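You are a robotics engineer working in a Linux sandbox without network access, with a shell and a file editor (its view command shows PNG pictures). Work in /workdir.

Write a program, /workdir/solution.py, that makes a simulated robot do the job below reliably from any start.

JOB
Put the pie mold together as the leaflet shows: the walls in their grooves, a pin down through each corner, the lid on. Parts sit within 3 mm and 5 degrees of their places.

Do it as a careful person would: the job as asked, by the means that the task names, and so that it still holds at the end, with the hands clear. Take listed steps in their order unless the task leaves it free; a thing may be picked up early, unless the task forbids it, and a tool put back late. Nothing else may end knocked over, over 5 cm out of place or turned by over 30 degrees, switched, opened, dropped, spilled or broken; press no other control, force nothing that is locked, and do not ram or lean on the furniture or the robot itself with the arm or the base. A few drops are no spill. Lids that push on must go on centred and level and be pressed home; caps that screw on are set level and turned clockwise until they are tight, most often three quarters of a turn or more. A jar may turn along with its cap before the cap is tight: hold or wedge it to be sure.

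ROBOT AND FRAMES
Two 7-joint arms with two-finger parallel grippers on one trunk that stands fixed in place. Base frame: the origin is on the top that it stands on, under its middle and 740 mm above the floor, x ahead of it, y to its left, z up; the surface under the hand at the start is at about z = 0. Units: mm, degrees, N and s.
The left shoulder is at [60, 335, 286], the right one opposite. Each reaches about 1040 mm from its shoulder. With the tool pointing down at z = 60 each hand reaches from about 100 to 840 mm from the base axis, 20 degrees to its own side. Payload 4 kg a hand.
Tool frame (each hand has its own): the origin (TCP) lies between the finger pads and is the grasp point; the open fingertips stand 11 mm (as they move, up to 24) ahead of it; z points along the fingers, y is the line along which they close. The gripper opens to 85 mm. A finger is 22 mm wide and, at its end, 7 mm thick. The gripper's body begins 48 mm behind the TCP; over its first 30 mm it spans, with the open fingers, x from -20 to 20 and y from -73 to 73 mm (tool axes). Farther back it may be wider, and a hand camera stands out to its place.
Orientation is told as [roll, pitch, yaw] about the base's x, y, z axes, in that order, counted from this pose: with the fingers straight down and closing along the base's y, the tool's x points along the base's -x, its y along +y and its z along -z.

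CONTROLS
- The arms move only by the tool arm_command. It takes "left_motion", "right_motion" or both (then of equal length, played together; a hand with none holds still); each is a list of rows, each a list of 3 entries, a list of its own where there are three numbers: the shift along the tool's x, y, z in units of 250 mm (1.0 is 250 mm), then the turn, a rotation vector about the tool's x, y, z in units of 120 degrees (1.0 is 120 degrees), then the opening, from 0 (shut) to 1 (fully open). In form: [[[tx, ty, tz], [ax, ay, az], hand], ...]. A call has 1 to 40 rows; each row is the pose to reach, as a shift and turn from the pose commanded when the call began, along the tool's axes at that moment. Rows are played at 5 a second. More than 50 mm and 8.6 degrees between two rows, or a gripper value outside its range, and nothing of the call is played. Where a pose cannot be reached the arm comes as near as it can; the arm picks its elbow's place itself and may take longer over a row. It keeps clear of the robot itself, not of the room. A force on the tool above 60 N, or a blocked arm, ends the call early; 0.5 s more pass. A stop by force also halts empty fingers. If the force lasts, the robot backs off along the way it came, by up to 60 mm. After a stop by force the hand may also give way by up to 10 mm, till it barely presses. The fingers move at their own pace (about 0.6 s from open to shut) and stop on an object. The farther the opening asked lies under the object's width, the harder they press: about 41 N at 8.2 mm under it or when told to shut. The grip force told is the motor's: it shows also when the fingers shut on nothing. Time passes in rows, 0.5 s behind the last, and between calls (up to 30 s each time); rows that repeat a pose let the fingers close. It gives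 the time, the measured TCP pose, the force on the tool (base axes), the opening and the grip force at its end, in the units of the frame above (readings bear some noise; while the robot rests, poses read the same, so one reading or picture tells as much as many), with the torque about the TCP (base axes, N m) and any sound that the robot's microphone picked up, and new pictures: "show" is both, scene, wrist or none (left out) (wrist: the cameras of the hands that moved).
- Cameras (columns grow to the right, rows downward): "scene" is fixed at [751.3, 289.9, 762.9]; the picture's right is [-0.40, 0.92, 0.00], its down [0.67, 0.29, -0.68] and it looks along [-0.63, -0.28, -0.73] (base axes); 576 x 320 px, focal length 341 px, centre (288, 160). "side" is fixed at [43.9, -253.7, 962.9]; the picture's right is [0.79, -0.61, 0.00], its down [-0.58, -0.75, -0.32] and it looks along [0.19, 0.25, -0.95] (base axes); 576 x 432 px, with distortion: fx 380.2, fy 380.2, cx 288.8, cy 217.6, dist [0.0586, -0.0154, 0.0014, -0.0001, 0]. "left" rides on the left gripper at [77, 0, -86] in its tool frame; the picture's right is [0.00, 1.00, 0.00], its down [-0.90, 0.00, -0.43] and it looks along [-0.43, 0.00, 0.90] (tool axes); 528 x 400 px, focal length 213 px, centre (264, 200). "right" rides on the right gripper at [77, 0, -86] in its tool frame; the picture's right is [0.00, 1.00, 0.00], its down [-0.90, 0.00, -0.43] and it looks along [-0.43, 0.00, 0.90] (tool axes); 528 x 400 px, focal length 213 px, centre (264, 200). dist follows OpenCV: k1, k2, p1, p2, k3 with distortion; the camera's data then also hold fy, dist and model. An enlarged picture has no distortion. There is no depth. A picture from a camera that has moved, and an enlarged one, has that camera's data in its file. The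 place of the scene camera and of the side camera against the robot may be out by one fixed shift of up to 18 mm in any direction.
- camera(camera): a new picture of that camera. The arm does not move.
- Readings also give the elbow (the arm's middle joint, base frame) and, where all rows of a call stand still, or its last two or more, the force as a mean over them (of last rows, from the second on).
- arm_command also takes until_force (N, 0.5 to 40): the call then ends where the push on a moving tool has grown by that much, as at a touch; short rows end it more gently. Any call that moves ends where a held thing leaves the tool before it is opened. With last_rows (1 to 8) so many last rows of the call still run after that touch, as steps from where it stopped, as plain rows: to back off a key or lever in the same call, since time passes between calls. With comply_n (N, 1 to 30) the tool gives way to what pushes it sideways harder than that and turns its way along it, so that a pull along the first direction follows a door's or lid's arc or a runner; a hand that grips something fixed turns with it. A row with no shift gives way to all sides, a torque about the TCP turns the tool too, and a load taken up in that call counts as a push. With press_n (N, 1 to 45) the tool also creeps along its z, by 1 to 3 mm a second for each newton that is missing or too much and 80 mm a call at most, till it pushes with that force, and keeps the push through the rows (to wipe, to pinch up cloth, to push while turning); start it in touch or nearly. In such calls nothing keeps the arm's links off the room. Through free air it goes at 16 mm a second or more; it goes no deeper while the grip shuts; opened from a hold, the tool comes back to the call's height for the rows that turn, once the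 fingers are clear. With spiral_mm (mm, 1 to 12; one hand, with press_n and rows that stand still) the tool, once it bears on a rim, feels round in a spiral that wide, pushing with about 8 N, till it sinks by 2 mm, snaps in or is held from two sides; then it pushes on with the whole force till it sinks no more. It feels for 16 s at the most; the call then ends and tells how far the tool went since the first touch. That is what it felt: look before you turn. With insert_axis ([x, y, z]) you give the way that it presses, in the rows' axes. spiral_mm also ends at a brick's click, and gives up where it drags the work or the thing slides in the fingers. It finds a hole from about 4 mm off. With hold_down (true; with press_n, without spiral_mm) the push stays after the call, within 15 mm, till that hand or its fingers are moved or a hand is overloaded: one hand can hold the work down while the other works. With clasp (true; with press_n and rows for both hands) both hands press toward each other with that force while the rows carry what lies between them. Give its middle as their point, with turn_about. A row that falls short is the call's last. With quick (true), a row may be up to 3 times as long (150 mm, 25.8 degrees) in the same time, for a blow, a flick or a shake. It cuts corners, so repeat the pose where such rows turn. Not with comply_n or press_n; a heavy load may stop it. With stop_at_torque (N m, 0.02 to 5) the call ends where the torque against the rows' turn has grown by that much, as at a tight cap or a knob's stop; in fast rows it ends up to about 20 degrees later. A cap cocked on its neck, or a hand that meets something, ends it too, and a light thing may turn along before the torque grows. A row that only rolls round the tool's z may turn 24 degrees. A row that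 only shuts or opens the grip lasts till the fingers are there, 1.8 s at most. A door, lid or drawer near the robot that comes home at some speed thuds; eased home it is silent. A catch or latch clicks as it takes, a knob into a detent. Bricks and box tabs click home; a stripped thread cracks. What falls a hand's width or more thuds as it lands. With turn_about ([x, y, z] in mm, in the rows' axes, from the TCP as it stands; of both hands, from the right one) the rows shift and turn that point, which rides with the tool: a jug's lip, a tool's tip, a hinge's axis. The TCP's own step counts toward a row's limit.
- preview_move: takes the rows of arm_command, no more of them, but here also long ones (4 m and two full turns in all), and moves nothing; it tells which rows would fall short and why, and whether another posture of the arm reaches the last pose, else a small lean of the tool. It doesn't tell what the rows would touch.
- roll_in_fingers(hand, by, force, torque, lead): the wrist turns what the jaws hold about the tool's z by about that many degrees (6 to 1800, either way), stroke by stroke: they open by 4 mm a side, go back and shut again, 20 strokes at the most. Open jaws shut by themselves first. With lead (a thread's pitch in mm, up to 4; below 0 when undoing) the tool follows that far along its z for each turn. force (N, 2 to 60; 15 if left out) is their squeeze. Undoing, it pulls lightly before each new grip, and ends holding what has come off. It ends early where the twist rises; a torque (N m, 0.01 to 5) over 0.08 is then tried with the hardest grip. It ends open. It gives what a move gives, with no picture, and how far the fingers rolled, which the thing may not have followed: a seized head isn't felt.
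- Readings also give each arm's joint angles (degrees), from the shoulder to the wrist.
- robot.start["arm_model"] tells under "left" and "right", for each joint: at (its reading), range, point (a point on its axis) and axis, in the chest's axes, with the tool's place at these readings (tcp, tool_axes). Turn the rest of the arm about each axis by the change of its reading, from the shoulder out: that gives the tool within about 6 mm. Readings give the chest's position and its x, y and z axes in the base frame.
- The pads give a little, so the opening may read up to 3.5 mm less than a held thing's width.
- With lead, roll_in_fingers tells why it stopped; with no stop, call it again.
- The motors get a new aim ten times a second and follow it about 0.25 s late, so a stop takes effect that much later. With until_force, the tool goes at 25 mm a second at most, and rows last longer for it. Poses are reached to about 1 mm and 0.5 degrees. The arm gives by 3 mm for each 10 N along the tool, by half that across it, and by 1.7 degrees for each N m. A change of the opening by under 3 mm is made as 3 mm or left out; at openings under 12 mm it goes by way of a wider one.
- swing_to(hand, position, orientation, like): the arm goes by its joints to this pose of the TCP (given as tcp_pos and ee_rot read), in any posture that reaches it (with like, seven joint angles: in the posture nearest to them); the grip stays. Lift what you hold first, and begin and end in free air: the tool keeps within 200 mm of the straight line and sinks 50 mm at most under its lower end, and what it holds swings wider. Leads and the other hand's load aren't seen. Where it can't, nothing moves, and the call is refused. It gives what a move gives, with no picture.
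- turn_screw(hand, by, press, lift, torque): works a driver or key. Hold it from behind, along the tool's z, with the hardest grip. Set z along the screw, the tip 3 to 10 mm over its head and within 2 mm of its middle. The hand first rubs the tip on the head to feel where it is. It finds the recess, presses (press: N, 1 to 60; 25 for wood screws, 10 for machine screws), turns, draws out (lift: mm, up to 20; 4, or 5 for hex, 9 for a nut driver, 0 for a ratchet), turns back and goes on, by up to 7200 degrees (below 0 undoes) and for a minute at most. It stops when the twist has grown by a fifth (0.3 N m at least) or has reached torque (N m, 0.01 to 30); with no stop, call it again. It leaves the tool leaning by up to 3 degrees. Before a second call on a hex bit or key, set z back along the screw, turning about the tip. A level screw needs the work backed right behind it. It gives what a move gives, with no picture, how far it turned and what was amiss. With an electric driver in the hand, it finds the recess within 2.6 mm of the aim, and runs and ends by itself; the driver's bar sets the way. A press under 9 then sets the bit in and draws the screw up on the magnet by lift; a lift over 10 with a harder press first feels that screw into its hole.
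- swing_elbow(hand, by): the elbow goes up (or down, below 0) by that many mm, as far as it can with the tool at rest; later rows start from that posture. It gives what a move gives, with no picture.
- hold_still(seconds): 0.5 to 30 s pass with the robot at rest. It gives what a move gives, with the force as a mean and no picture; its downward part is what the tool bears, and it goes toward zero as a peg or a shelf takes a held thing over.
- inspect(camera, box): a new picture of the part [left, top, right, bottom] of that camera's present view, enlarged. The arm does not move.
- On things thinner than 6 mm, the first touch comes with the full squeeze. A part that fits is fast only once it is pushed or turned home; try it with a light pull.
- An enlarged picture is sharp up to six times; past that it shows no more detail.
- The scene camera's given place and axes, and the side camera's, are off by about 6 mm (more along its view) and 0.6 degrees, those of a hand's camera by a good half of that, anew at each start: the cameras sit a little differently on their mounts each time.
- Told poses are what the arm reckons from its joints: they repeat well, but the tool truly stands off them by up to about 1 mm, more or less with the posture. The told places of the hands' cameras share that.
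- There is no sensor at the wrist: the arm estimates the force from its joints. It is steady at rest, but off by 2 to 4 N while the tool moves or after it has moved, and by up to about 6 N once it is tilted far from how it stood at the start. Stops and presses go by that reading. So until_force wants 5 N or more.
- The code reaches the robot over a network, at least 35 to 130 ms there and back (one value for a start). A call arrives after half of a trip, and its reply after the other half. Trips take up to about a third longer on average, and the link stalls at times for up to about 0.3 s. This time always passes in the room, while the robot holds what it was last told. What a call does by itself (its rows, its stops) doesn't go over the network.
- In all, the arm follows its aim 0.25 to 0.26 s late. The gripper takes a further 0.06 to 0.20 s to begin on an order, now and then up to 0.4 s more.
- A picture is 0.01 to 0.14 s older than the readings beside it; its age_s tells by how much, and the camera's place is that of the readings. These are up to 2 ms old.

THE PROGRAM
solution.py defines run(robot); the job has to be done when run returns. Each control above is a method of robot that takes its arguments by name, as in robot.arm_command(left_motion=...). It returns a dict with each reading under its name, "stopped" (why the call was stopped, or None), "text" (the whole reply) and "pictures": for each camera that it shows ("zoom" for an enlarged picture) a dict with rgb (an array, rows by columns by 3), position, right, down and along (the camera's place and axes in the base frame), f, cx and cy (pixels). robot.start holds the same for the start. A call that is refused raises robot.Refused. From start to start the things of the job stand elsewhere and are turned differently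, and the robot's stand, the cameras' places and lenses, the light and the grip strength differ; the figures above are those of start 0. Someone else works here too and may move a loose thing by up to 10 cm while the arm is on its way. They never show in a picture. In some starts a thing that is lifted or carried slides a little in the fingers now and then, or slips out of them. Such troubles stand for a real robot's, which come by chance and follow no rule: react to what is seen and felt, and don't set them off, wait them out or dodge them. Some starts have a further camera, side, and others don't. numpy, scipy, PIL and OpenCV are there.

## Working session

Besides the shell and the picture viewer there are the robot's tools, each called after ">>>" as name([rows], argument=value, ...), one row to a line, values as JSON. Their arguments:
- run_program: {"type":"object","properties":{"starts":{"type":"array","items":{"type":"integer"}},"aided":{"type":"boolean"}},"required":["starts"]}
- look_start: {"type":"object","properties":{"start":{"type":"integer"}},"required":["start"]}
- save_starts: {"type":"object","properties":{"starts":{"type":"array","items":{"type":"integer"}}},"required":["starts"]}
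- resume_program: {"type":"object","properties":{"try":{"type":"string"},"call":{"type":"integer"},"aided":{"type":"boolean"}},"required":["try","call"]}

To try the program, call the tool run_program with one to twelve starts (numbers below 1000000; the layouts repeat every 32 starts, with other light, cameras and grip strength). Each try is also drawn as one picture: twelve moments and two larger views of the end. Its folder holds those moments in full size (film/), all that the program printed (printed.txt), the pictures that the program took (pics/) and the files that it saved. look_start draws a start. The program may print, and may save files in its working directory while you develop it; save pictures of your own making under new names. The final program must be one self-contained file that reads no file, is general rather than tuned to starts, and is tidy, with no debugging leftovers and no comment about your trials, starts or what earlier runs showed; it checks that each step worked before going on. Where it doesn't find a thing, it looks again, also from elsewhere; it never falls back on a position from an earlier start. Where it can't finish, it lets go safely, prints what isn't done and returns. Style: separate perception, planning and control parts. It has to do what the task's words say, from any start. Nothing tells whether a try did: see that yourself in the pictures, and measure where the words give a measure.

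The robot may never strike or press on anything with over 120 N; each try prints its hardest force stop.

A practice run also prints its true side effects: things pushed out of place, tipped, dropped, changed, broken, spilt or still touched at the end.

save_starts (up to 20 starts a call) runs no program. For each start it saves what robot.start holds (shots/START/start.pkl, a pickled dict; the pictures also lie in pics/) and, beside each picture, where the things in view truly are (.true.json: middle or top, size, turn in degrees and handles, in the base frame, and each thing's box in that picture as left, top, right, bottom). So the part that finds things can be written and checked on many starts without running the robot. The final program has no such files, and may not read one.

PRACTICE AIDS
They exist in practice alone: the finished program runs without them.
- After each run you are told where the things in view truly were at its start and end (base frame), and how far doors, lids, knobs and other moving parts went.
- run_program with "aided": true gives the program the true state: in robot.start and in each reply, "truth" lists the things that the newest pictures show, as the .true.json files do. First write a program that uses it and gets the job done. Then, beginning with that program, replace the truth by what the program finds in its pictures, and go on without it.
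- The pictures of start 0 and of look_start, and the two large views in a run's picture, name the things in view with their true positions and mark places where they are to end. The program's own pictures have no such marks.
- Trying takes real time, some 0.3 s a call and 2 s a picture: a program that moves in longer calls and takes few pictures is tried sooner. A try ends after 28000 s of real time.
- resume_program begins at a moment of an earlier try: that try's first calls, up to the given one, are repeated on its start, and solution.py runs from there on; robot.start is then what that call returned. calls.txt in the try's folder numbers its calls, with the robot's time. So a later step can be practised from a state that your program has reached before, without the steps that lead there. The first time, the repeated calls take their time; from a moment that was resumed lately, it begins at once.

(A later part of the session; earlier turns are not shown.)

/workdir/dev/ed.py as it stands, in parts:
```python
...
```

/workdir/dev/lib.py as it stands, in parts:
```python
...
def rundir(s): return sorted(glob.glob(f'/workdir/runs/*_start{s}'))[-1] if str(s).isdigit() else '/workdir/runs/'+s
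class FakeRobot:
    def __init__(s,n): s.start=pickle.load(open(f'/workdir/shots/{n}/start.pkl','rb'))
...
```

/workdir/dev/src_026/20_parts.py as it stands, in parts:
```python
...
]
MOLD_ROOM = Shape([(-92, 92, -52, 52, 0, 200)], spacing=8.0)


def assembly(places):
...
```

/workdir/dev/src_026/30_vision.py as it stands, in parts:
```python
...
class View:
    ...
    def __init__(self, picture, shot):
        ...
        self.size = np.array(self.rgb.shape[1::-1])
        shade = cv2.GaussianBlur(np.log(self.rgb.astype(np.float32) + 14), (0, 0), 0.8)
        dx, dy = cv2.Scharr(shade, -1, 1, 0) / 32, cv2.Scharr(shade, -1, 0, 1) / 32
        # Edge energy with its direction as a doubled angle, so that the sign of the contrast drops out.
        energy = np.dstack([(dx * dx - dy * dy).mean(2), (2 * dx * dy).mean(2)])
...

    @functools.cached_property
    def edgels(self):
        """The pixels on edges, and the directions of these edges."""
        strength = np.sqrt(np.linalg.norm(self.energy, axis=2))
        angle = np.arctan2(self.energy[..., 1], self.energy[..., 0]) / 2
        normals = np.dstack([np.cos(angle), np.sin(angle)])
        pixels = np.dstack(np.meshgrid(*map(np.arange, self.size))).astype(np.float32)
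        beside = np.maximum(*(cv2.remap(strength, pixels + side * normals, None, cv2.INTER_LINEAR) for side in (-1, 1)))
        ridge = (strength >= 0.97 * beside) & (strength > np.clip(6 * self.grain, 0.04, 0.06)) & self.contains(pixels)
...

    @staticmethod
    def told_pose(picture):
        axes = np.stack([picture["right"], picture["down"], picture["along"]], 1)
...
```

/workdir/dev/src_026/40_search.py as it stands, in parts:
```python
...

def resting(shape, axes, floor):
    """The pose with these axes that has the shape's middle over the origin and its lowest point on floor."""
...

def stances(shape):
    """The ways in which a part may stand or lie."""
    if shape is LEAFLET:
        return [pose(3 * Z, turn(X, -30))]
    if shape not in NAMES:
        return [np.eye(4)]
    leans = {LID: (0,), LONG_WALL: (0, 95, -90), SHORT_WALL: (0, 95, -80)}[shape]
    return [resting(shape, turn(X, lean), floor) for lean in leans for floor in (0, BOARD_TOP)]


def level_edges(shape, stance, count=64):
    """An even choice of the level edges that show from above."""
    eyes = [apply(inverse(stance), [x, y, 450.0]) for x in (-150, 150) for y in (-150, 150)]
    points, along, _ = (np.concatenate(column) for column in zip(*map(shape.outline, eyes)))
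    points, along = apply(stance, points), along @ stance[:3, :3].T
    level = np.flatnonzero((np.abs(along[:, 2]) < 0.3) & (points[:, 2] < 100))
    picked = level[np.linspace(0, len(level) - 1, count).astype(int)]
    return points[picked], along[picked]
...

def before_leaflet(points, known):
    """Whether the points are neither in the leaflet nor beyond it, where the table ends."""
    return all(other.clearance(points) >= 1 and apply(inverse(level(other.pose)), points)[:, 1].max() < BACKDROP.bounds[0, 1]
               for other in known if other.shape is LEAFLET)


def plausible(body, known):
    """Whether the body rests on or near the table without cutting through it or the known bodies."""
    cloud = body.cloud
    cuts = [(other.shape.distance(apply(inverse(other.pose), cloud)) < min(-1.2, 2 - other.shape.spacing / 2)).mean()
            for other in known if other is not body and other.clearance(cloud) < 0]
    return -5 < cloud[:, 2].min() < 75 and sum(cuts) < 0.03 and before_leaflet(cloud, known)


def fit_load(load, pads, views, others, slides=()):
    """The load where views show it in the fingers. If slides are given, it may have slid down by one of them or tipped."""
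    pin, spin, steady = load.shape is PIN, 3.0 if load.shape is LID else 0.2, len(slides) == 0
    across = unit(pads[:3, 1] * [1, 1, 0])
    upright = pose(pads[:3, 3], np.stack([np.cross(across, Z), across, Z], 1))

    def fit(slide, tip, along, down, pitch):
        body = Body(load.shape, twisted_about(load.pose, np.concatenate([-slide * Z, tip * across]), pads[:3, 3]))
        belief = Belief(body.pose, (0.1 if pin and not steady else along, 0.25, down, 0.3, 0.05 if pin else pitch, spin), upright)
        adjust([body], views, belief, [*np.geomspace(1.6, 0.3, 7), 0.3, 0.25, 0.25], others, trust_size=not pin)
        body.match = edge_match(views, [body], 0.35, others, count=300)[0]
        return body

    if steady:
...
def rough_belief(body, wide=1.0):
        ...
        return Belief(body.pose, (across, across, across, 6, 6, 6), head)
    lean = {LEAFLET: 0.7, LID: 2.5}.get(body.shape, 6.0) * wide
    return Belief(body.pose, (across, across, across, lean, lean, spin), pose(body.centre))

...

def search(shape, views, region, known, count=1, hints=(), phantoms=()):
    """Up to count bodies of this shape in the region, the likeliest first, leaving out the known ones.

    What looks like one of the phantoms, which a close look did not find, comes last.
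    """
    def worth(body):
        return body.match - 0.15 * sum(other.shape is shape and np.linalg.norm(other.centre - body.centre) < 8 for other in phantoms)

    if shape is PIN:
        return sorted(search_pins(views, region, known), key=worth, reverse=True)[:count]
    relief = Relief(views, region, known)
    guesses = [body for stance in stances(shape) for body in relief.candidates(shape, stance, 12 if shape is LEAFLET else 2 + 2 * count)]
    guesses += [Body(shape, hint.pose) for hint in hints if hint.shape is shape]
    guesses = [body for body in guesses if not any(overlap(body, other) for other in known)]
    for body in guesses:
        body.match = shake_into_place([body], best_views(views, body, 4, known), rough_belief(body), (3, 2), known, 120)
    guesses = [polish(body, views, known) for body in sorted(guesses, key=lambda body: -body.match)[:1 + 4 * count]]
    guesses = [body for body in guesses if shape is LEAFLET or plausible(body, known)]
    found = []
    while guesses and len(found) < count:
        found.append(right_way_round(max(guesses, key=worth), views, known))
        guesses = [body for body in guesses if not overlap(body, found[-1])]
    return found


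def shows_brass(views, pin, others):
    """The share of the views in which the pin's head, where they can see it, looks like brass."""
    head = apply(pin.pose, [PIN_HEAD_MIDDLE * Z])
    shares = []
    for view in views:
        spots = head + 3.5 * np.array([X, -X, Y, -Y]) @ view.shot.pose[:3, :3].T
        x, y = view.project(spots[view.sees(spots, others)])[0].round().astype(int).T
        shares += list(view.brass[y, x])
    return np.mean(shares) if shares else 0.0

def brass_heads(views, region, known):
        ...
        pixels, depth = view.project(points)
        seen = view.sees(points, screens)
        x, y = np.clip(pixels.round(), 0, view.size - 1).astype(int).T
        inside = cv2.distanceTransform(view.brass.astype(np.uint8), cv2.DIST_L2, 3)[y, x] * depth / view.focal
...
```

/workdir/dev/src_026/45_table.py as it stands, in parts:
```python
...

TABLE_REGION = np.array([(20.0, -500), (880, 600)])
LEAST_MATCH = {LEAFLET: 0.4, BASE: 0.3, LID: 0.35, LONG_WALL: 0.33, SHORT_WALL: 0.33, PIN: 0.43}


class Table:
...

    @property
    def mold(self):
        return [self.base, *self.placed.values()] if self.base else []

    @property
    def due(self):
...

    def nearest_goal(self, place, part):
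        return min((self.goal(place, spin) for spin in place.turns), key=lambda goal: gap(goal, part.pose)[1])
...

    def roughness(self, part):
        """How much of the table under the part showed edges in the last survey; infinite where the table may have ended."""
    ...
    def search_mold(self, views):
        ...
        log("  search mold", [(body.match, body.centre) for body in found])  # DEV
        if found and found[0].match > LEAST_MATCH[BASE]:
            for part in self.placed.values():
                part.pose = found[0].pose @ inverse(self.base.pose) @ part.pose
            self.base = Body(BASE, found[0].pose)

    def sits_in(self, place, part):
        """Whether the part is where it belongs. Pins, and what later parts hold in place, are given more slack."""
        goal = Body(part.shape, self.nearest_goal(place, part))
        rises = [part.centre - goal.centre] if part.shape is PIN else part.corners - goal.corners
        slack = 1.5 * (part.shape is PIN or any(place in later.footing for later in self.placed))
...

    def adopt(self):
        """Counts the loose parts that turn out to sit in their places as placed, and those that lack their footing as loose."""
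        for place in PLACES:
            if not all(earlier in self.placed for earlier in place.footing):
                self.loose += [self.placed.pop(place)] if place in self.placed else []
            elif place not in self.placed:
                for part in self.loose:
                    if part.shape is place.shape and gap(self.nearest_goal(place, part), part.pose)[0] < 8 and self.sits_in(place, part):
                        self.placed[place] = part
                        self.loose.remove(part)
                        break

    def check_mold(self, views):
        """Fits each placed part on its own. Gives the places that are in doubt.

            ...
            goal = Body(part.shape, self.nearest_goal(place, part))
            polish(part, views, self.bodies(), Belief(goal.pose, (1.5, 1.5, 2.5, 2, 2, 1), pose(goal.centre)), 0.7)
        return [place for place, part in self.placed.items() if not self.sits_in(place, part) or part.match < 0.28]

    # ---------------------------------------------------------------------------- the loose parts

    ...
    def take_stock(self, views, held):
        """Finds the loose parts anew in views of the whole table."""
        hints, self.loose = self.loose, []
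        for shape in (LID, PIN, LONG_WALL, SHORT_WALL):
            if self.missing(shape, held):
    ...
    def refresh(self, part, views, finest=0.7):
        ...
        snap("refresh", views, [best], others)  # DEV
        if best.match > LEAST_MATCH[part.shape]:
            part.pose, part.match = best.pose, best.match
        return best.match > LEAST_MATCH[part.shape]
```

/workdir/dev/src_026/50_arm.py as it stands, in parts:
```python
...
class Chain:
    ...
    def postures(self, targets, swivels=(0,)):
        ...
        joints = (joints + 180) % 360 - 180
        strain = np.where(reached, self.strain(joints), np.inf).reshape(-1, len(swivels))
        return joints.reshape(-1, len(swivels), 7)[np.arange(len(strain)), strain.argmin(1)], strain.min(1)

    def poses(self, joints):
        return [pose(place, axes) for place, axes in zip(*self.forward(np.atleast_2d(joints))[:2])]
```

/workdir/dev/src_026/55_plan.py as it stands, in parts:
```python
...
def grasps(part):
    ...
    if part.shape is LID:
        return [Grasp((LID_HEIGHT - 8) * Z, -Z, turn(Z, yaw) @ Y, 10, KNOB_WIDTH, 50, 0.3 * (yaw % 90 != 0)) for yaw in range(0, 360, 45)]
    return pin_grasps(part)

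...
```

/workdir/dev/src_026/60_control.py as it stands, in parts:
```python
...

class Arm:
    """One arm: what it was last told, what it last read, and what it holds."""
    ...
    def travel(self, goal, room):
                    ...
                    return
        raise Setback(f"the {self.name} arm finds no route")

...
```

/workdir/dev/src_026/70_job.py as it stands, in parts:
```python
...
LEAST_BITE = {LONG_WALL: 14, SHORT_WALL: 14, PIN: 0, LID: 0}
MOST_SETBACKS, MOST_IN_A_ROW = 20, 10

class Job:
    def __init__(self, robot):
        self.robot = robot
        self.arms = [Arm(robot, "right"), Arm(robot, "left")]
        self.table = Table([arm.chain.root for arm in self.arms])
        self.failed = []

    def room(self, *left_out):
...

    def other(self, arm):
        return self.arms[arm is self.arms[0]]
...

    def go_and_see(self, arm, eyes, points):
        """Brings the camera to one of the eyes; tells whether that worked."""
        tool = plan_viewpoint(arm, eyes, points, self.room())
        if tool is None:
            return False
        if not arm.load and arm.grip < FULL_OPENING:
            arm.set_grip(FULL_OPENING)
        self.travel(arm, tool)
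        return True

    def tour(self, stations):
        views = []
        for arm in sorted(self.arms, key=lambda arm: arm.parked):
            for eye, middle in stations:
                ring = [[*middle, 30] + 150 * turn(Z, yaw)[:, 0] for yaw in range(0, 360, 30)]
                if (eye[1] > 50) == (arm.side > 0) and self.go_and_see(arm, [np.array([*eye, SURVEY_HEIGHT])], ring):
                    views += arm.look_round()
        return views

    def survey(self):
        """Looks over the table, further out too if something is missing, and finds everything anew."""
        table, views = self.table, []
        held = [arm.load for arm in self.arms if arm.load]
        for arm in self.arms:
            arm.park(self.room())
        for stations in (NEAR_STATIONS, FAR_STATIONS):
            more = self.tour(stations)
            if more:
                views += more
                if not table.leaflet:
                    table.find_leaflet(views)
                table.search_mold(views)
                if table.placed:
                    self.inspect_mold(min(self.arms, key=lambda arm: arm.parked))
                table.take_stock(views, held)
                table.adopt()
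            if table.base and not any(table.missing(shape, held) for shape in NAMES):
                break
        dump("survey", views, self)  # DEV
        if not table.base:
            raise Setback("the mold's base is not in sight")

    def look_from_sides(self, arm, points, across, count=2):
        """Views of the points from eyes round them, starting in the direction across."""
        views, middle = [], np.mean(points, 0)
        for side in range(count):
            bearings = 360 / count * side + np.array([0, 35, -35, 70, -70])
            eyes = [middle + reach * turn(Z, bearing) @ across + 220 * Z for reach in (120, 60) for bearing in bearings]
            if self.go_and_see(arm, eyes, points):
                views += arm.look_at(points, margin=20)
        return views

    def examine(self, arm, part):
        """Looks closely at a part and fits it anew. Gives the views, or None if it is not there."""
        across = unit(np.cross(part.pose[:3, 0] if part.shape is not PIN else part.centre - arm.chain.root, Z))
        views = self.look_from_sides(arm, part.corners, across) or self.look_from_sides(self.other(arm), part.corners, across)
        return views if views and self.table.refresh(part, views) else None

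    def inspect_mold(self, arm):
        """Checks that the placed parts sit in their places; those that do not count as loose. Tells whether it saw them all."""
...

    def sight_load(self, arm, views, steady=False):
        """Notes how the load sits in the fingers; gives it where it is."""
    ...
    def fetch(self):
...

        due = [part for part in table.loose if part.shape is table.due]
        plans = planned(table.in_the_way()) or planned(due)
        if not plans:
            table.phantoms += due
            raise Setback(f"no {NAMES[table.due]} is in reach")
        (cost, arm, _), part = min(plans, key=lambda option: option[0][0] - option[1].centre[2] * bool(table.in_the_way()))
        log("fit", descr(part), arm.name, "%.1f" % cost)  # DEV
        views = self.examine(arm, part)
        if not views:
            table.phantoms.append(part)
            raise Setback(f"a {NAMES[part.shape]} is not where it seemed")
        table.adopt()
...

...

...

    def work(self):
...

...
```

```bash
cd /workdir; cat > /tmp/e.py <<'E'
exec(open('/workdir/dev/ed.py').read())
# ---- vision
sub('30_vision.py','''        shade = cv2.GaussianBlur(np.log(self.rgb.astype(np.float32) + 14), (0, 0), 0.8)
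        dx, dy = cv2.Scharr(shade, -1, 1, 0) / 32, cv2.Scharr(shade, -1, 0, 1) / 32
''','''        self.shade = cv2.GaussianBlur(np.log(self.rgb.astype(np.float32) + 14), (0, 0), 0.8)
        dx, dy = cv2.Scharr(self.shade, -1, 1, 0) / 32, cv2.Scharr(self.shade, -1, 0, 1) / 32
''')
sub('30_vision.py','''    @staticmethod
    def told_pose''','''    @functools.cached_property
    def grey(self):
        """The pixels that are much less red than the wood."""
        warmth = self.shade[..., 0] - self.shade[..., 2]
        return warmth < np.percentile(warmth[::3, ::3], 80) - 0.14

    @staticmethod
    def told_pose''')
# ---- search
cut('40_search.py','def stances(','def level_edges','''def stances(shape):
    """The ways in which a part may stand or lie on the table or a board."""
    if shape is LEAFLET:
        return [pose(3 * Z, turn(X, -30))]
    if shape not in NAMES:
        return [np.eye(4)]
    return [resting(shape, turn(X, lean), floor) for lean in RESTING_LEANS[shape] for floor in (0, BOARD_TOP)]


def odd_stances(shape):
    """The ways in which a dropped part may have come to rest against something, or on top of the mold."""
    tips = [turn(turn(Z, bearing) @ X, 28) for bearing in range(0, 180 if shape is LID else 360, 45)]
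    faces = [turn(X, lean) for lean in RESTING_LEANS[shape]]
    return [resting(shape, tip @ face, BOARD_TOP) for face in faces for tip in tips] + [resting(shape, face, WALL_HEIGHT) for face in faces]


''')
sub('40_search.py','''def resting(shape, axes, floor):''','''RESTING_LEANS = {LID: (0,), LONG_WALL: (0, 95, -90), SHORT_WALL: (0, 95, -80)}
SURE_MATCH = 0.43


def resting(shape, axes, floor):''')
cut('40_search.py','def before_leaflet(','def fit_load','''def before_leaflet(points, known):
    """Whether the points are neither a drawing on the leaflet nor beyond it, where the table ends."""
    return all((LEAFLET.distance(apply(inverse(other.pose), points)) < 5).mean() < 0.12
               and apply(inverse(level(other.pose)), points)[:, 1].max() < BACKDROP.bounds[0, 1]
               for other in known if other.shape is LEAFLET)


def plausible(body, known):
    """Whether the body rests on or near the table without cutting through it or the known bodies."""
    cloud = body.cloud
    cuts = [(other.shape.distance(apply(inverse(other.pose), cloud)) < min(-1.2, 2 - other.shape.spacing / 2)).mean()
            for other in known if other is not body and other.clearance(cloud) < 0]
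    return -12 < cloud[:, 2].min() < 92 and sum(cuts) < 0.03 and before_leaflet(cloud, known)


def shows_grey(views, body, others):
    """The share of a body that looks grey. Upright steel mirrors the wood, so only what lies flat is judged."""
    if body.shape not in (BASE, LID) and not (body.shape in WALLS and body.lean > 45):
        return 1.0
    points, shares = body.cloud[::11], []
    for view in best_views(views, body, 5, others):
        x, y = view.project(points[view.sees(points, others)])[0].round().astype(int).T
        shares += list(view.grey[y, x])
    return np.mean(shares) if shares else 0.0


''')
sub('40_search.py','''    lean = {LEAFLET: 0.7, LID: 2.5}.get(body.shape, 6.0) * wide
''','''    lean = {LEAFLET: 0.7, LID: 2.5 + min(body.lean, 20) / 4}.get(body.shape, 6.0) * wide
''')
cut('40_search.py','def search(','def shows_brass','''def search(shape, views, region, known, count=1, hints=(), phantoms=()):
    """Up to count bodies of this shape in the region, the likeliest first, leaving out the known ones.

    What looks like one of the phantoms, which a close look did not find, counts for less.
    """
    def rated(body):
        doubts = sum(other.shape is shape and np.linalg.norm(other.centre - body.centre) < 8 for other in phantoms)
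        body.match = body.match * min(1, 0.3 + shows_grey(views, body, known)) - 0.1 * doubts
        return body

    def ranked(bodies):
        return sorted(bodies, key=lambda body: -body.match)

    def fitted(guesses):
        guesses = [body for body in guesses if body.shape is LID or not any(overlap(body, other) for other in known)]
        for body in guesses:
            body.match = shake_into_place([body], best_views(views, body, 4, known), rough_belief(body), (3, 2), known, 120)
        guesses = [polish(body, views, known) for body in distinct(ranked(map(rated, guesses)), 3 + 3 * count, 2)]
        return [rated(body) for body in guesses if shape is LEAFLET or plausible(body, known)]

    if shape is PIN:
        return ranked(map(rated, search_pins(views, region, known)))[:count]
    relief = Relief(views, region, known)
    guesses = [body for stance in stances(shape) for body in relief.candidates(shape, stance, 12 if shape is LEAFLET else 2 + 2 * count)]
    fits = fitted(guesses + [Body(shape, hint.pose) for hint in hints if hint.shape is shape])
    if shape in NAMES and sum(body.match > SURE_MATCH for body in distinct(ranked(fits), count)) < count:
        fits += fitted([body for stance in odd_stances(shape) for body in relief.candidates(shape, stance, 1 + count)])
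    found = distinct(ranked(fits), count)
    for body in found:
        body.pose = right_way_round(polish(Body(shape, body.pose), views, known), views, known).pose
    return found


''')
sub('40_search.py','''def before_leaflet(''','''def distinct(bodies, count, rivals=1):
    """The first count of the bodies, with no more than rivals of them in the same room."""
    chosen = []
    for body in bodies:
        if len(chosen) < count and sum(overlap(body, other) for other in chosen) < rivals:
            chosen.append(body)
    return chosen


def before_leaflet(''')
E
python /tmp/e.py; sleep 200; cat dev/bench_base.txt
```

```text
(no output)
```

```bash
cd /workdir; cat > /tmp/e.py <<'E'
exec(open('/workdir/dev/ed.py').read())
cut('40_search.py','def search(','def shows_brass','''def search(shape, views, region, known, count=1, hints=(), phantoms=()):
    """Up to count bodies of this shape in the region, the likeliest first, leaving out the known ones.

    What looks like one of the phantoms, which a close look did not find, counts for less.
    """
    def worth(body):
        doubts = sum(other.shape is shape and np.linalg.norm(other.centre - body.centre) < 8 for other in phantoms)
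        return body.match * min(1, 0.3 + shows_grey(views, body, known)) - 0.1 * doubts

    def best(bodies, most, rivals=1):
        return distinct(sorted(bodies, key=worth, reverse=True), most, rivals)

    def fitted(guesses):
        guesses = [body for body in guesses if not any(overlap(body, other) for other in known)]
        for body in guesses:
            body.match = shake_into_place([body], best_views(views, body, 4, known), rough_belief(body), (3, 2), known, 120)
        guesses = [polish(body, views, known) for body in best(guesses, 3 + 3 * count, 2)]
        return [body for body in guesses if shape is LEAFLET or plausible(body, known)]

    if shape is PIN:
        fits = search_pins(views, region, known)
    else:
        relief = Relief(views, region, known)
        guesses = [body for stance in stances(shape) for body in relief.candidates(shape, stance, 12 if shape is LEAFLET else 2 + 2 * count)]
        fits = fitted(guesses + [Body(shape, hint.pose) for hint in hints if hint.shape is shape])
        if shape in NAMES and sum(worth(body) > SURE_MATCH for body in best(fits, count)) < count:
            fits += fitted([body for stance in odd_stances(shape) for body in relief.candidates(shape, stance, 1 + count)])
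    found = [right_way_round(body, views, known) for body in best(fits, count)]
    for body in found:
        body.match = worth(body)
    return found


''')
E
python /tmp/e.py; python - <<'E'
exec(open('/workdir/dev/lib.py').read())
l=Body(LID,PLACES[-1].pose);print([overlap(l,Body(p.shape,p.pose)) for p in PLACES[:-1]],plausible(l,[Body(p.shape,p.pose) for p in PLACES[:-1]]))
E
sleep 120; cat dev/bench_base.txt
```

```text
[np.False_, np.False_, np.False_, np.False_, np.False_, np.False_, np.False_, np.False_] True
```

```bash
cd /workdir; cat > /tmp/e.py <<'E'
exec(open('/workdir/dev/ed.py').read())
sub('20_parts.py','''MOLD_ROOM = Shape([(-92, 92, -52, 52, 0, 200)], spacing=8.0)
''','''MOLD_ROOM = Shape([(-92, 92, -52, 52, 0, 200)], spacing=8.0)
CAVITY = Shape([(-75, 75, -35, 35, 0, 55)], spacing=8.0)
''')
sub('45_table.py','TABLE_REGION = np.array([(20.0, -500), (880, 600)])','TABLE_REGION = np.array([(-25.0, -500), (880, 620)])')
sub('45_table.py','''    def nearest_goal(''','''    def target(self, place, spin):
        """The goal with the base taken to be level: a lean that the pictures seem to show is an error of the fit."""
        return shifted(level(self.base.pose), self.base.pose[2, 3] * Z) @ inverse(self.base.pose) @ self.goal(place, spin)

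    def nearest_goal(''')
sub('45_table.py','''    def roughness(''','''    def pin_inside(self):
        """Whether a pin has fallen into the mold, where the fingers reach it only once the walls are off."""
        return any(part.shape is PIN and Body(CAVITY, self.base.pose).clearance(part.centre[None]) < 0 for part in self.loose)

    def roughness(''')
cut('45_table.py','''        if found and found[0].match > LEAST_MATCH[BASE]:''','''    def sits_in''','''        if found and found[0].match > LEAST_MATCH[BASE]:
            place = found[0].pose
            if self.base and gap(place, self.base.pose)[1] > 90:
                place = place @ pose(axes=turn(Z, 180))
            for part in self.placed.values():
                part.pose = place @ inverse(self.base.pose) @ part.pose
            self.base = Body(BASE, place)

''')
cut('45_table.py','''        rises = [part.centre''','''    def adopt''','''        offset = part.centre - goal.centre
        rise = max(abs(offset[2]), 0 if part.shape is PIN else (part.corners - goal.corners)[:, 2].max())
        slack = 1.5 * (part.shape is PIN or any(place in later.footing for later in self.placed))
        log("  sits", descr(part), offset.round(1), round(rise, 1))  # DEV
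        return np.linalg.norm(offset[:2]) < 3 + slack and rise < 2.6 + slack and part.lean < 8

''')
sub('45_table.py','''        """Counts the loose parts that turn out to sit in their places as placed, and those that lack their footing as loose."""
        for place in PLACES:
            if not all(earlier in self.placed for earlier in place.footing):
''','''        """Counts the loose parts that turn out to sit in their places as placed, and those that have to come off as loose."""
        for place in PLACES:
            if self.pin_inside() or not all(earlier in self.placed for earlier in place.footing):
''')
sub('45_table.py','''pose(goal.centre)), 0.7)
        return [place''','''pose(goal.centre)), 0.7)
            if part.shape is PIN:
                part.match = min(part.match, shows_brass(views, part, self.bodies(part)))
        return [place''')
# pins inside the mold: only views that can see a spot vote on it
sub('40_search.py','''        seen = view.sees(points, screens)
''','''        seen = view.sees(points, screens + [body for body in known if body.shape in WALLS])
''')
# ---- arm: keep clear of the trunk
sub('50_arm.py','''        strain = np.where(reached, self.strain(joints), np.inf).reshape(-1, len(swivels))
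''','''        strain = np.where(reached, self.strain(joints), np.inf).reshape(-1, len(swivels))
''')
E
python /tmp/e.py; grep -n "swivels" src/*.py; cat dev/bench_base.txt
```

```text
src/50_arm.py:48:    def postures(self, targets, swivels=(0,)):
src/50_arm.py:49:        """For each target the easiest posture, with the elbow swung out by one of swivels, and its strain."""
src/50_arm.py:53:        seeds = np.array([[[b - 0.8 * swivel, 25, swivel, 90, 0, 65, 0] for swivel in swivels] for b in bearing]).reshape(-1, 7)
src/50_arm.py:54:        targets = np.repeat(targets, len(swivels), 0)
src/50_arm.py:60:        strain = np.where(reached, self.strain(joints), np.inf).reshape(-1, len(swivels))
src/50_arm.py:61:        return joints.reshape(-1, len(swivels), 7)[np.arange(len(strain)), strain.argmin(1)], strain.min(1)
```

```bash
cd /workdir; cat > /tmp/e.py <<'E'
exec(open('/workdir/dev/ed.py').read())
sub('40_search.py','''        seen = view.sees(points, screens + [body for body in known if body.shape in WALLS])
''','''        seen = view.sees(points, screens + [body for body in known if body.shape in NAMES])
''')
cut('50_arm.py','    def postures(','    def poses(','''    def postures(self, targets):
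        """For each target the posture with the elbow up, and its strain; infinite where the arm would cross the trunk."""
        targets = np.asarray(targets)
        reaches = (targets[:, :3, 3] - WRIST_BACK * targets[:, :3, 2] - self.root) * [1, 1, 0]
        seeds = np.tile([0.0, 25, 0, 90, 0, 65, 0], (len(targets), 1))
        seeds[:, 0] = np.degrees(np.arctan2(reaches[:, 1], reaches[:, 0])) * self.axes[0, 2]
        roll = np.einsum("ni,nij->nj", targets[:, :3, 0], self.forward(seeds)[1])
        seeds[:, 6] = np.degrees(np.arctan2(roll[:, 1], roll[:, 0])) * np.sign(self.axes[6] @ self.tool[:3, 2])
        joints, reached = self.solve(targets, seeds)
        joints = (joints + 180) % 360 - 180
        share = np.clip(-(reaches @ self.root) / (reaches ** 2).sum(1), 0, 1)
        past_trunk = np.linalg.norm(self.root + share[:, None] * reaches, axis=1) > 85
        return joints, np.where(reached & past_trunk, self.strain(joints), np.inf)

''')
sub('55_plan.py','''        return [Grasp((LID_HEIGHT - 8) * Z, -Z, turn(Z, yaw) @ Y, 10, KNOB_WIDTH, 50, 0.3 * (yaw % 90 != 0)) for yaw in range(0, 360, 45)]
''','''        return [Grasp((LID_HEIGHT - 8) * Z, -Z, turn(Z, yaw) @ Y, 10, KNOB_WIDTH, opening, 0.3 * (yaw % 90 != 0) + (50 - opening) / 12)
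                for yaw in range(0, 360, 45) for opening in (50, 36)]
''')
# ---- control
sub('60_control.py','''class Arm:''','''class NoRoute(Setback):
    """An arm cannot get to a pose, and has not set out for it."""


class Arm:''')
sub('60_control.py','raise Setback(f"the {self.name} arm finds no route")','raise NoRoute(f"the {self.name} arm finds no route")')
# ---- job
cut('70_job.py','    def go_and_see(','    def survey(','''    def go_and_see(self, arm, eyes, points):
        """Brings the camera to one of the eyes; tells whether that worked."""
        for _ in range(3):
            tool = plan_viewpoint(arm, eyes, points, self.room()) if eyes else None
            if tool is None:
                break
            if not arm.load and arm.grip < FULL_OPENING:
                arm.set_grip(FULL_OPENING)
            try:
                self.travel(arm, tool)
                return True
            except NoRoute:
                eyes = [eye for eye in eyes if np.linalg.norm(eye - (tool @ arm.camera)[:3, 3]) > 70]
        return False

    def tour(self, stations):
        """Views from the stations; each survey shifts them another way, to see what was hidden before."""
        views, shift = [], 30 * min(self.surveys, 1) * turn(Z, 137 * self.surveys)[:, 0]
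        for arm in sorted(self.arms, key=lambda arm: arm.parked):
            for eye, middle in stations:
                ring = [[*middle, 30] + 150 * turn(Z, yaw)[:, 0] for yaw in range(0, 360, 30)]
                eyes = [np.array([*eye, SURVEY_HEIGHT]) + share * shift for share in (1, 0)]
                if (eye[1] > 50) == (arm.side > 0) and self.go_and_see(arm, eyes, ring):
                    views += arm.look_round()
        return views

''')
sub('70_job.py','''        self.failed = []
''','''        self.failed, self.surveys = [], 0
''')
sub('70_job.py','''        dump("survey", views, self)  # DEV
''','''        self.surveys += 1
        dump("survey", views, self)  # DEV
''')
sub('70_job.py','''            table.phantoms += due
''','''            table.phantoms = table.phantoms + due if due else []
''')
sub('70_job.py','''        (cost, arm, _), part = min(plans, key=lambda option: option[0][0] - option[1].centre[2] * bool(table.in_the_way()))
''','''        (cost, arm, _), part = min(plans, key=lambda option: option[0][0] + reluctance(option[1]))
''')
sub('70_job.py','''        due = [part for part in table.loose if part.shape is table.due]
        plans = planned(table.in_the_way()) or planned(due)
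''','''        def reluctance(part):
            return 60 * max(SURE_MATCH - part.match, 0) - part.centre[2] * (part in blocking)

        blocking, due = table.in_the_way(), [part for part in table.loose if part.shape is table.due]
        plans = planned(blocking) or planned(due)
''')
sub('70_job.py','''            return self.table.goal(place, spin) @ pose((0, outward, height))''','''            return self.table.target(place, spin) @ pose((0, outward, height))''')
sub('70_job.py','MOST_SETBACKS, MOST_IN_A_ROW = 20, 10','MOST_ROUNDS, MOST_SETBACKS_IN_A_ROW = 70, 9')
cut('70_job.py','    def work(','    def finish(','''    def work(self):
        """Fits part after part; after a setback it draws back and looks anew. Gives up after too many."""
        setbacks, fresh = 0, False
        fresh = bool(RESUME)  # DEV
        for _ in range(MOST_ROUNDS):
            try:
                if not fresh:
                    for arm in sorted(self.arms, key=lambda arm: bool(arm.load)):
                        arm.withdraw()
                    self.survey()
                if self.table.due:
                    self.step()
                setbacks, fresh = 0, True
            except (Setback, self.robot.Refused) as setback:
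                print("setback:", setback)
                log("SETBACK", setback)  # DEV
                setbacks, fresh = setbacks + 1, False
            if (fresh and not self.table.due) or setbacks >= MOST_SETBACKS_IN_A_ROW:
                break

''')
E
python /tmp/e.py; python dev/build.py; python dev/lint.py; cat dev/bench_base.txt
```

```text
2332 lines
undefined set()
unused ['run', 'persistent_id', 'persistent_load']
attrs {'CELL', '__dict__', 'STOREY'}
```

```bash
cd /workdir; cat > /tmp/e.py <<'E'
exec(open('/workdir/dev/ed.py').read())
sub('70_job.py','''    def deliver(self, arm):''','''    def lower(self, arm):
        """Lets the load down on whatever is under it."""
        arm.feel(shifted(arm.aim, -(lowest(arm.aim, arm.opening, arm.load) + 4) * Z), 4.0, 8.0)
        self.table.loose.append(self.let_go(arm))

    def deliver(self, arm):''')
cut('70_job.py','''        for arm in self.arms:
            try:
                arm.withdraw()''','''        undone =''','''        for arm, get_rid_of_load in itertools.product(self.arms, (self.set_down, self.lower)):
            try:
                arm.withdraw()
                if arm.load:
                    get_rid_of_load(arm)
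            except self.troubles as setback:
                print("setback:", setback)
''')
sub('70_job.py','''            except (Setback, self.robot.Refused) as setback:
                print("setback:", setback)
                log("SETBACK", setback)  # DEV
''','''            except self.troubles as setback:
                print("setback:", setback)
                log("SETBACK", setback, __import__("traceback").format_exc() if isinstance(setback, ValueError) else "")  # DEV
''')
sub('70_job.py','''        self.robot = robot
        self.arms''','''        self.robot = robot  # DEV
        self.troubles = (Setback, robot.Refused, ValueError)
        self.arms''')
E
python /tmp/e.py; sed -i 's/^class FakeRobot:/class FakeRobot:\n    Refused=KeyError/' dev/lib.py
cat > dev/x_move.py <<'E'
MOVE=dict(rng=None,n=0,most=4)
def _moved(job,bodies,p,tag):
    if MOVE['rng'] is None: MOVE['rng']=np.random.default_rng([7,int(job.robot.start['pictures']['left']['rgb'].astype(int).sum())])
    r=MOVE['rng']
    if MOVE['n']<MOVE['most'] and r.random()<p:
        MOVE['n']+=1
        axis=bodies[0].pose[:3,0]*[1,1,0]
        way=unit(axis)*r.choice([-1,1]) if r.random()<0.4 and np.linalg.norm(axis)>.5 else turn(Z,r.uniform(0,360))[:,0]
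        tw=np.array([*(way*r.choice([8,14,22,35,60,100])),0,0,r.choice([0,0,8,-20])]);pivot=bodies[0].centre
        for b in bodies: b.pose=twisted_about(b.pose,tw,pivot)
        log('MOVED',tag,TAG[bodies[0].shape],tw);print('MOVED',tag,TAG[bodies[0].shape],tw.round())
_pick=Job.pick
def _pick2(self,arm,part,grasp,views):
    _moved(self,[part],0.15,'pick');return _pick(self,arm,part,grasp,views)
Job.pick=_pick2
_examine=Job.examine
def _examine2(self,arm,part):
    if part in self.table.loose: _moved(self,[part],0.12,'examine')
    return _examine(self,arm,part)
Job.examine=_examine2
_deliver=Job.deliver
def _deliver2(self,arm):
    _moved(self,self.table.mold,0.25,'deliver');return _deliver(self,arm)
Job.deliver=_deliver2
E
sleep 420; cat dev/bench_base.txt; ps aux | grep t_search | head -3
```

```text
cases 120 cpu 18.6
lid upright 117 match [0.62 0.64 0.72] err [1.  2.  2.3] outranked 0 lean off 0
lid phantoms 122 [0.35 0.47 0.53]
pin upright 430 match [0.45 0.5  0.74] err [ 1.   2.9 11.9] outranked 0 lean off 8
pin lying 5 match [0.56 0.56 0.57] err [1.7 2.1 2.2] outranked 0 lean off 0
pin phantoms 10 [0.38 0.4  0.4 ]
long upright 101 match [0.41 0.44 0.53] err [1.3 7.  9.9] outranked 0 lean off 0
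long lying 35 match [0.41 0.43 0.52] err [1.6 5.4 9. ] outranked 0 lean off 2
long phantoms 35 [0.34 0.44 0.46]
short upright 136 match [0.4  0.46 0.56] err [1.2 2.7 2.9] outranked 0 lean off 0
short lying 44 match [0.4  0.46 0.53] err [1.3 3.4 4. ] outranked 0 lean off 1
short phantoms 75 [0.34 0.42 0.48]
  023_start31/001 miss short 0.00 lean 0 t93 [ 200. -251.   11.]
  023_start31/004 miss short 0.00 lean 0 t93 [ 200. -251.   11.]
  023_start31/014 unknown long 0.54 lean 4 t0 [172. 374.  42.]
  023_start31/014 phantom short 0.42 lean 8 t0 [203. 371.  34.]
  023_start31/014 miss short 0.00 lean 0 t93 [ 200. -251.   11.]
  023_start31/023 phantom short 0.39 lean 94 t0 [296. 332.   5.]
  023_start31/023 miss short 0.00 lean 0 t93 [ 200. -251.   11.]
  024_start50/027 unknown long 0.35 lean 3 t0 [348. 378.  33.]
  025_start51/001 miss long 0.00 lean 0 t96 [307. 408.  12.]
  026_start64/037 miss short 0.00 lean 0 t82 [296.  58.  22.]
  026_start65/030 phantom short 0.39 lean 2 t0 [159.  91.  37.]
  026_start65/030 miss short 0.00 lean 0 t98 [322. 236.  13.]
  026_start65/035 phantom short 0.39 lean 3 t0 [163.  91.  36.]
  026_start65/035 miss short 0.00 lean 0 t98 [322. 236.  13.]
  026_start65/049 miss short 0.00 lean 0 t98 [322. 236.  13.]
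  026_start66/072 phantom lid 0.38 lean 1 t0 [ 361. -129.   15.]
  026_start66/072 miss lid 0.00 lean 0 t29 [269.  95.  59.]
  026_start69/063 phantom lid 0.38 lean 2 t0 [271. 299.  16.]
  026_start69/063 miss lid 0.00 lean 0 t0 [204. 119.  79.]
  026_start70/028 phantom short 0.48 lean 84 t0 [255.  41.   7.]
  026_start70/028 miss short 0.00 lean 0 t0 [252.  -4.  37.]
  026_start76/001 miss long 0.00 lean 0 t94 [340. 466.   8.]
  026_start76/004 phantom long 0.37 lean 7 t0 [299. 322.  47.]
  026_start76/004 miss long 0.00 lean 0 t94 [340. 466.   8.]
  026_start79/070 phantom lid 0.38 lean 1 t0 [271. 309.  16.]
  026_start79/070 miss lid 0.00 lean 0 t32 [213. 128.  63.]

real	19m7.213s
user	37m7.882s
sys	0m9.119s
agent     9213  0.0  0.0   4320  2680 ?        S    07:10   0:00 grep t_search
```

```bash
cd /workdir; time python dev/t_search.py hard '023_start31/0(01|14)|025_start51/001|026_start64/0(37|50)|026_start65/03|026_start66/072|026_start69/063|026_start70/028|026_start76/00|026_start79/070|026_start78/067|026_start68/037'
```

```text
cases 15 cpu 35.6
lid upright 14 match [0.61 0.61 0.68] err [1.  2.  2.3] outranked 0 lean off 0
lid phantoms 16 [0.2  0.48 0.49]
pin upright 45 match [0.45 0.51 0.74] err [1.  6.7 9.6] outranked 0 lean off 0
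pin lying 1 match [0.58 0.58 0.58] err [1.6 1.6 1.6] outranked 0 lean off 0
pin phantoms 0 [0. 0. 0.]
long upright 6 match [0.44 0.45 0.51] err [0.6 0.8 0.8] outranked 0 lean off 0
long lying 9 match [0.41 0.41 0.5 ] err [1.5 5.1 5.2] outranked 0 lean off 0
long phantoms 7 [0.29 0.33 0.37]
short upright 8 match [0.46 0.47 0.54] err [1.4 2.1 2.2] outranked 0 lean off 0
short lying 11 match [0.48 0.49 0.53] err [1.2 3.3 3.4] outranked 0 lean off 0
short phantoms 12 [0.31 0.43 0.48]
  023_start31/001 miss short 0.00 lean 0 t93 [ 200. -251.   11.]
  023_start31/014 unknown long 0.47 lean 6 t0 [237. 374.  40.]
  023_start31/014 phantom short 0.43 lean 8 t0 [200. 376. 101.]
  023_start31/014 miss short 0.00 lean 0 t93 [ 200. -251.   11.]
  026_start69/063 miss lid 0.00 lean 0 t0 [204. 119.  79.]
real	4m45.434s
user	8m51.124s
sys	0m3.012s
```

```bash
cd /workdir; cat > /tmp/a.py <<'E'
exec(open('/workdir/dev/t_level.py').read().split("def locate")[0])
def one(f):
    views,B,O,T=load_snap(f)
    if not views: return []
    t=mk(B);out=[]
    t.check_mold(views)
    for pl in PLACES:
        if pl in t.placed: out.append((TAG[pl.shape],1,t.placed[pl].match,0))
        elif all(e in t.placed for e in pl.footing):
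            g=Body(pl.shape,t.goal(pl));p=Body(pl.shape,g.pose)
            polish(p,views,t.bodies()+[p],Belief(g.pose,(1.5,1.5,2.5,2,2,1),pose(g.centre)),0.7)
            if pl.shape is PIN: p.match=min(p.match,shows_brass(views,p,t.bodies()))
            out.append((TAG[pl.shape],0,p.match,t.sits_in(pl,p)))
    return out
fs=sorted(glob.glob('/workdir/runs/025_start5[0-9]/*_inspect.pkl'))
R=[r for x in Pool(2).map(one,fs,4) for r in x]
for k in ('long','short','pin','lid'):
    print(k,'there',np.percentile([r[2] for r in R if r[0]==k and r[1]],[0,2,10,50]).round(2),'absent',np.percentile([r[2] for r in R if r[0]==k and not r[1]],[50,90,100]).round(2),np.mean([r[3] for r in R if r[0]==k and not r[1]]))
for f in ('026_start69/063','026_start66/072','026_start79/066','026_start78/067'):
    views,B,_,T=load_snap('runs/%s_survey.pkl'%f);base=[b for b in B if b.shape is BASE][0];K=[b for b in B if b.shape is not LID]
    l=polish(Body(LID,base.pose@PLACES[-1].pose),views,K);print(f,descr(l),l.match,shows_grey(views,l,K))
E
time python /tmp/a.py
```

```text
long there [0.34 0.49 0.56 0.62] absent [0.25 0.33 0.41] 0.0
short there [0.42 0.46 0.5  0.6 ] absent [0.25 0.34 0.52] 0.37142857142857144
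pin there [0.59 0.62 0.62 0.7 ] absent [0. 0. 0.] 0.06557377049180328
lid there [0.65 0.65 0.67 0.7 ] absent [0.44 0.46 0.46] 0.18181818181818182
026_start69/063 lid c=[204.7 120.   77.3] yaw=-100.6 tilt=0.4 0.6856427607065437 0.9913366336633663
026_start66/072 lid c=[272.2  93.5  75.1] yaw=75.5 tilt=3.6 0.4341944459604809 0.9933949801849405
026_start79/066 lid c=[211.1 135.2  77.6] yaw=-82.9 tilt=2.0 0.5438575075413683 0.9769335142469471
026_start78/067 lid c=[191.5 125.   76.6] yaw=75.9 tilt=2.7 0.5425076290173274 0.9931740614334471
real	1m7.188s
user	2m6.770s
sys	0m1.027s
```

```bash
cd /workdir; python - <<'E'
import glob,re,numpy as np
R={}
for f in glob.glob('runs/02[3-6]*/log.txt'):
    for l in open(f):
        m=re.search(r'(refresh|hover) (\w+) ([\d.]+) .*<\[(.*?)\]',l)
        if m:
            d=np.linalg.norm([float(x) for x in m[4].split()])
            R.setdefault((m[1],m[2],d<5),[]).append(float(m[3]))
for k in sorted(R): print(k,len(R[k]),np.sort(R[k])[:8] if k[2] else np.sort(R[k])[-12:])
E
```

```text
('hover', 'lid', np.False_) 3 [0.27 0.3  0.32]
('hover', 'lid', np.True_) 42 [0.63 0.66 0.66 0.66 0.68 0.68 0.68 0.69]
('hover', 'long', np.True_) 121 [0.46 0.48 0.48 0.51 0.51 0.52 0.52 0.52]
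('hover', 'pin', np.True_) 148 [0.56 0.65 0.65 0.66 0.73 0.74 0.74 0.74]
('hover', 'short', np.True_) 130 [0.56 0.56 0.57 0.58 0.59 0.59 0.6  0.6 ]
('refresh', 'lid', np.False_) 10 [0.31 0.31 0.31 0.31 0.31 0.31 0.32 0.37 0.37 0.38]
('refresh', 'lid', np.True_) 42 [0.65 0.66 0.68 0.68 0.71 0.71 0.71 0.72]
('refresh', 'long', np.False_) 19 [0.25 0.25 0.25 0.26 0.27 0.27 0.28 0.3  0.32 0.33 0.37 0.41]
('refresh', 'long', np.True_) 121 [0.47 0.56 0.57 0.58 0.59 0.59 0.59 0.59]
('refresh', 'pin', np.True_) 148 [0.75 0.75 0.75 0.75 0.75 0.75 0.75 0.75]
('refresh', 'short', np.False_) 2 [0.28 0.33]
('refresh', 'short', np.True_) 136 [0.56 0.57 0.58 0.59 0.6  0.61 0.61 0.62]
```

```bash
cd /workdir; cat > /tmp/e.py <<'E'
exec(open('/workdir/dev/ed.py').read())
sub('45_table.py','''LEAST_MATCH = {LEAFLET: 0.4, BASE: 0.3, LID: 0.35, LONG_WALL: 0.33, SHORT_WALL: 0.33, PIN: 0.43}
''','''LEAST_MATCH = {LEAFLET: 0.4, BASE: 0.3, LID: 0.45, LONG_WALL: 0.33, SHORT_WALL: 0.33, PIN: 0.43}
CLOSE_MATCH = {LID: 0.54, LONG_WALL: 0.38, SHORT_WALL: 0.38, PIN: 0.43}
''')
sub('45_table.py','or part.match < 0.28]','or part.match < CLOSE_MATCH[part.shape]]')
sub('45_table.py','''        if best.match > LEAST_MATCH[part.shape]:
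            part.pose, part.match = best.pose, best.match
        return best.match > LEAST_MATCH[part.shape]''','''        if best.match > CLOSE_MATCH[part.shape]:
            part.pose, part.match = best.pose, best.match
        return best.match > CLOSE_MATCH[part.shape]

    def dismiss(self, part):
        """Notes that a loose part is not where it seemed."""
        self.loose.remove(part)
        self.phantoms.append(part)''')
sub('45_table.py','''        hints, self.loose = self.loose, []
''','''        hints, self.loose = self.loose + [Body(LID, self.goal(PLACES[-1]))] if self.base else [], []
''')
cut('45_table.py','''                for part in self.loose:
                    if part.shape is place.shape''','''    def check_mold''','''                for part in self.loose:
                    near = part.shape is place.shape and gap(self.nearest_goal(place, part), part.pose)[0] < 8
                    if near and part.match > SURE_MATCH and self.sits_in(place, part):
                        self.placed[place] = part
                        self.loose.remove(part)
                        break

''')
cut('70_job.py','    def survey(','    def sight_load(','''    def survey(self):
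        """Looks over the table, further out too if something is missing, and finds everything anew."""
        table, views = self.table, []
        for arm in self.arms:
            arm.park(self.room())
        for stations in (NEAR_STATIONS, FAR_STATIONS):
            more = self.tour(stations)
            views += more
            if more and self.find_all(views):
                break
        self.surveys += 1
        dump("survey", views, self)  # DEV
        if not table.base:
            raise Setback("the mold's base is not in sight")

    def find_all(self, views):
        """Finds the things in views of the table, and looks closely at what is on the base. Tells whether nothing is missing."""
        table, held = self.table, [arm.load for arm in self.arms if arm.load]
        if not table.leaflet:
            table.find_leaflet(views)
        table.search_mold(views)
        if not table.base:
            return False
        table.take_stock(views, held)
        if table.placed and not self.inspect_mold(self.arm_at_work):
            table.take_stock(views, held)
        for part in table.in_the_way():
            if not self.examine(self.arm_at_work, part):
                table.dismiss(part)
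        table.adopt()
        return not any(table.missing(shape, held) for shape in NAMES)

    def look_from_sides(self, arm, points, across, reach=120):
        """Views of the points from two opposite sides, along the direction across; by the other arm, if this one gets none."""
        views, middle = [], np.mean(points, 0)
        for looker in (arm, self.other(arm)):
            for side in (1, -1):
                eyes = [middle + share * reach * side * turn(Z, bearing) @ across + 220 * Z
                        for share in (1, 0.5) for bearing in (0, 35, -35, 70, -70)]
                if self.go_and_see(looker, eyes, points):
                    views += looker.look_at(points, margin=20)
            if views:
                break
        return views

    def examine(self, arm, part):
        """Looks closely at a part, from other sides too if need be, and fits it anew. Gives the views, or None if it is not there."""
        along = unit((part.pose[:3, 0] if part.shape is not PIN else part.centre - arm.chain.root) * [1, 1, 0])
        views = []
        for across, reach in ((np.cross(along, Z), 120), (along, 50)):
            views += self.look_from_sides(arm, part.corners, across, reach)
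            if views and self.table.refresh(part, views):
                return views
        return None

    def inspect_mold(self, arm):
        """Checks that the placed parts sit in their places; those that do not count as loose. Tells whether it saw them all."""
        table, seen = self.table, True
        points = np.vstack([body.corners for body in table.mold])
        views = self.look_from_sides(arm, points, table.base.pose[:3, :3] @ unit([1, 1.5, 0]))
        snap("inspect", views, table.mold, table.bodies())  # DEV
        for place in table.check_mold(views):
            part = table.placed[place]
            there = self.examine(arm, part) is not None
            if not there or not table.sits_in(place, part):
                print(f"a {NAMES[place.shape]} does not sit in its place")
                del table.placed[place]
                table.loose += [part] if there else []
            seen &= there
        table.unseat()
        return seen

''')
sub('70_job.py','''    def other(self, arm):''','''    @property
    def arm_at_work(self):
        return min(self.arms, key=lambda arm: arm.parked)

    def other(self, arm):''')
sub('70_job.py','''            table.phantoms.append(part)
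''','''            table.dismiss(part)
''')
cut('45_table.py','    def adopt(','    def check_mold','''    def unseat(self):
        """Counts the placed parts that lack their footing as loose."""
        for place in PLACES:
            if place in self.placed and not all(earlier in self.placed for earlier in place.footing):
                self.loose.append(self.placed.pop(place))

    def adopt(self):
        """Counts the loose parts that turn out to sit in their places as placed; but none while a pin lies inside."""
        if self.pin_inside():
            self.loose += self.placed.values()
            self.placed = {}
            return
        for place, part in itertools.product(PLACES, list(self.loose)):
            free = place not in self.placed and all(earlier in self.placed for earlier in place.footing)
            near = part.shape is place.shape and gap(self.nearest_goal(place, part), part.pose)[0] < 8
            if free and near and part.match > SURE_MATCH and self.sits_in(place, part):
                self.placed[place] = part
                self.loose.remove(part)

''')
E
python /tmp/e.py; python dev/build.py; python dev/lint.py; sed -n '/def fetch/,/def hand_over/p' src/70_job.py
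```

```text
2369 lines
undefined set()
unused ['run', 'persistent_id', 'persistent_load']
attrs {'CELL', '__dict__', 'STOREY'}
    def fetch(self):
        """Picks up what lies in the mold's way, from the top down, else a part whose turn it is. Gives the arm that holds it."""
        table = self.table

        def plan(part):
            return plan_pick(part, table.goals(part.shape) if part.shape is table.due else [], self.arms, self.room(part))

        def planned(parts):
            return [(way, part) for way, part in zip(map(plan, parts), parts) if way]

        def reluctance(part):
            return 60 * max(SURE_MATCH - part.match, 0) - part.centre[2] * (part in blocking)

        blocking, due = table.in_the_way(), [part for part in table.loose if part.shape is table.due]
        plans = planned(blocking) or planned(due)
        if not plans:
            table.phantoms = table.phantoms + due if due else []
            raise Setback(f"no {NAMES[table.due]} is in reach")
        (cost, arm, _), part = min(plans, key=lambda option: option[0][0] + reluctance(option[1]))
        log("fit", descr(part), arm.name, "%.1f" % cost)  # DEV
        views = self.examine(arm, part)
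        if not views:
            table.dismiss(part)
            raise Setback(f"a {NAMES[part.shape]} is not where it seemed")
        table.adopt()
        if part not in table.loose:
            return None
        way = plan(part)
        if not way:
            raise Setback(f"a {NAMES[part.shape]} cannot be taken")
        self.pick(way[1], part, way[2], views)
        return way[1]

    def hand_over(self, giver):
```

```bash
cd /workdir; cat > dev/x_target.py <<'E'
TARGET=dict(rng=None,pin=None,lid=None)
def _let_fall(job,arm,offset,bottom):
    goals=[pose(apply(job.table.base.pose,[*offset,0])*[1,1,0]+bottom*Z,turn(Z,heading(job.table.base.pose[:3,0])+y)) for y in (range(0,360,30) if arm.load.shape is PIN else (0,180,25,205,-25,155))]
    if arm.load.shape is LID and TARGET['rng'].random()<.5: goals=goals[2:]
    i=plan_delivery(arm,goals,job.room())
    if i is None: return
    job.travel(arm,goals[i]@inverse(arm.load.pose))
    log('DROP',TAG[arm.load.shape],offset);print('DROP',TAG[arm.load.shape],np.round(offset))
    arm.set_grip(arm.grasp.width+14);arm.load=None
    raise Setback('let fall')
_deliver0=Job.deliver
def _deliver3(self,arm):
    if TARGET['rng'] is None:
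        r=TARGET['rng']=np.random.default_rng([3,int(self.robot.start['pictures']['left']['rgb'].astype(int).sum())])
        TARGET.update(pin=r.integers(4,7) if r.random()<0.4 else None,lid=r.random()<0.8)
    r=TARGET['rng']
    if arm.load.shape is PIN and TARGET['pin']==len(self.table.placed):
        TARGET['pin']=None;_let_fall(self,arm,r.uniform(-1,1,2)*[60,25],110)
    if arm.load.shape is LID and TARGET['lid'] and len(self.table.placed)==8:
        TARGET['lid']=False;_let_fall(self,arm,r.uniform(-1,1,2)*[80,70],110)
    return _deliver0(self,arm)
Job.deliver=_deliver3
E
sed -i 's/most=4/most=3/' dev/x_move.py; python dev/build.py dev/x_move.py dev/x_target.py; (time python dev/t_search.py new) > dev/bench_new.txt 2>&1 &
```

```text
2419 lines
```

>>> run_program(starts=[99,100,101,102,103,104,105,106,107,108,109,115], aided=true)

```text
start 99: the simulator could not run this start; take another

start 100: the simulator could not run this start; take another

start 101: the simulator could not run this start; take another

start 102: the simulator could not run this start; take another

start 103: the simulator could not run this start; take another

start 104: the simulator could not run this start; take another

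start 105: the simulator could not run this start; take another

start 106: the simulator could not run this start; take another

start 107: the simulator could not run this start; take another

start 108: the simulator could not run this start; take another

start 109: the simulator could not run this start; take another

start 115: the simulator could not run this start; take another
```

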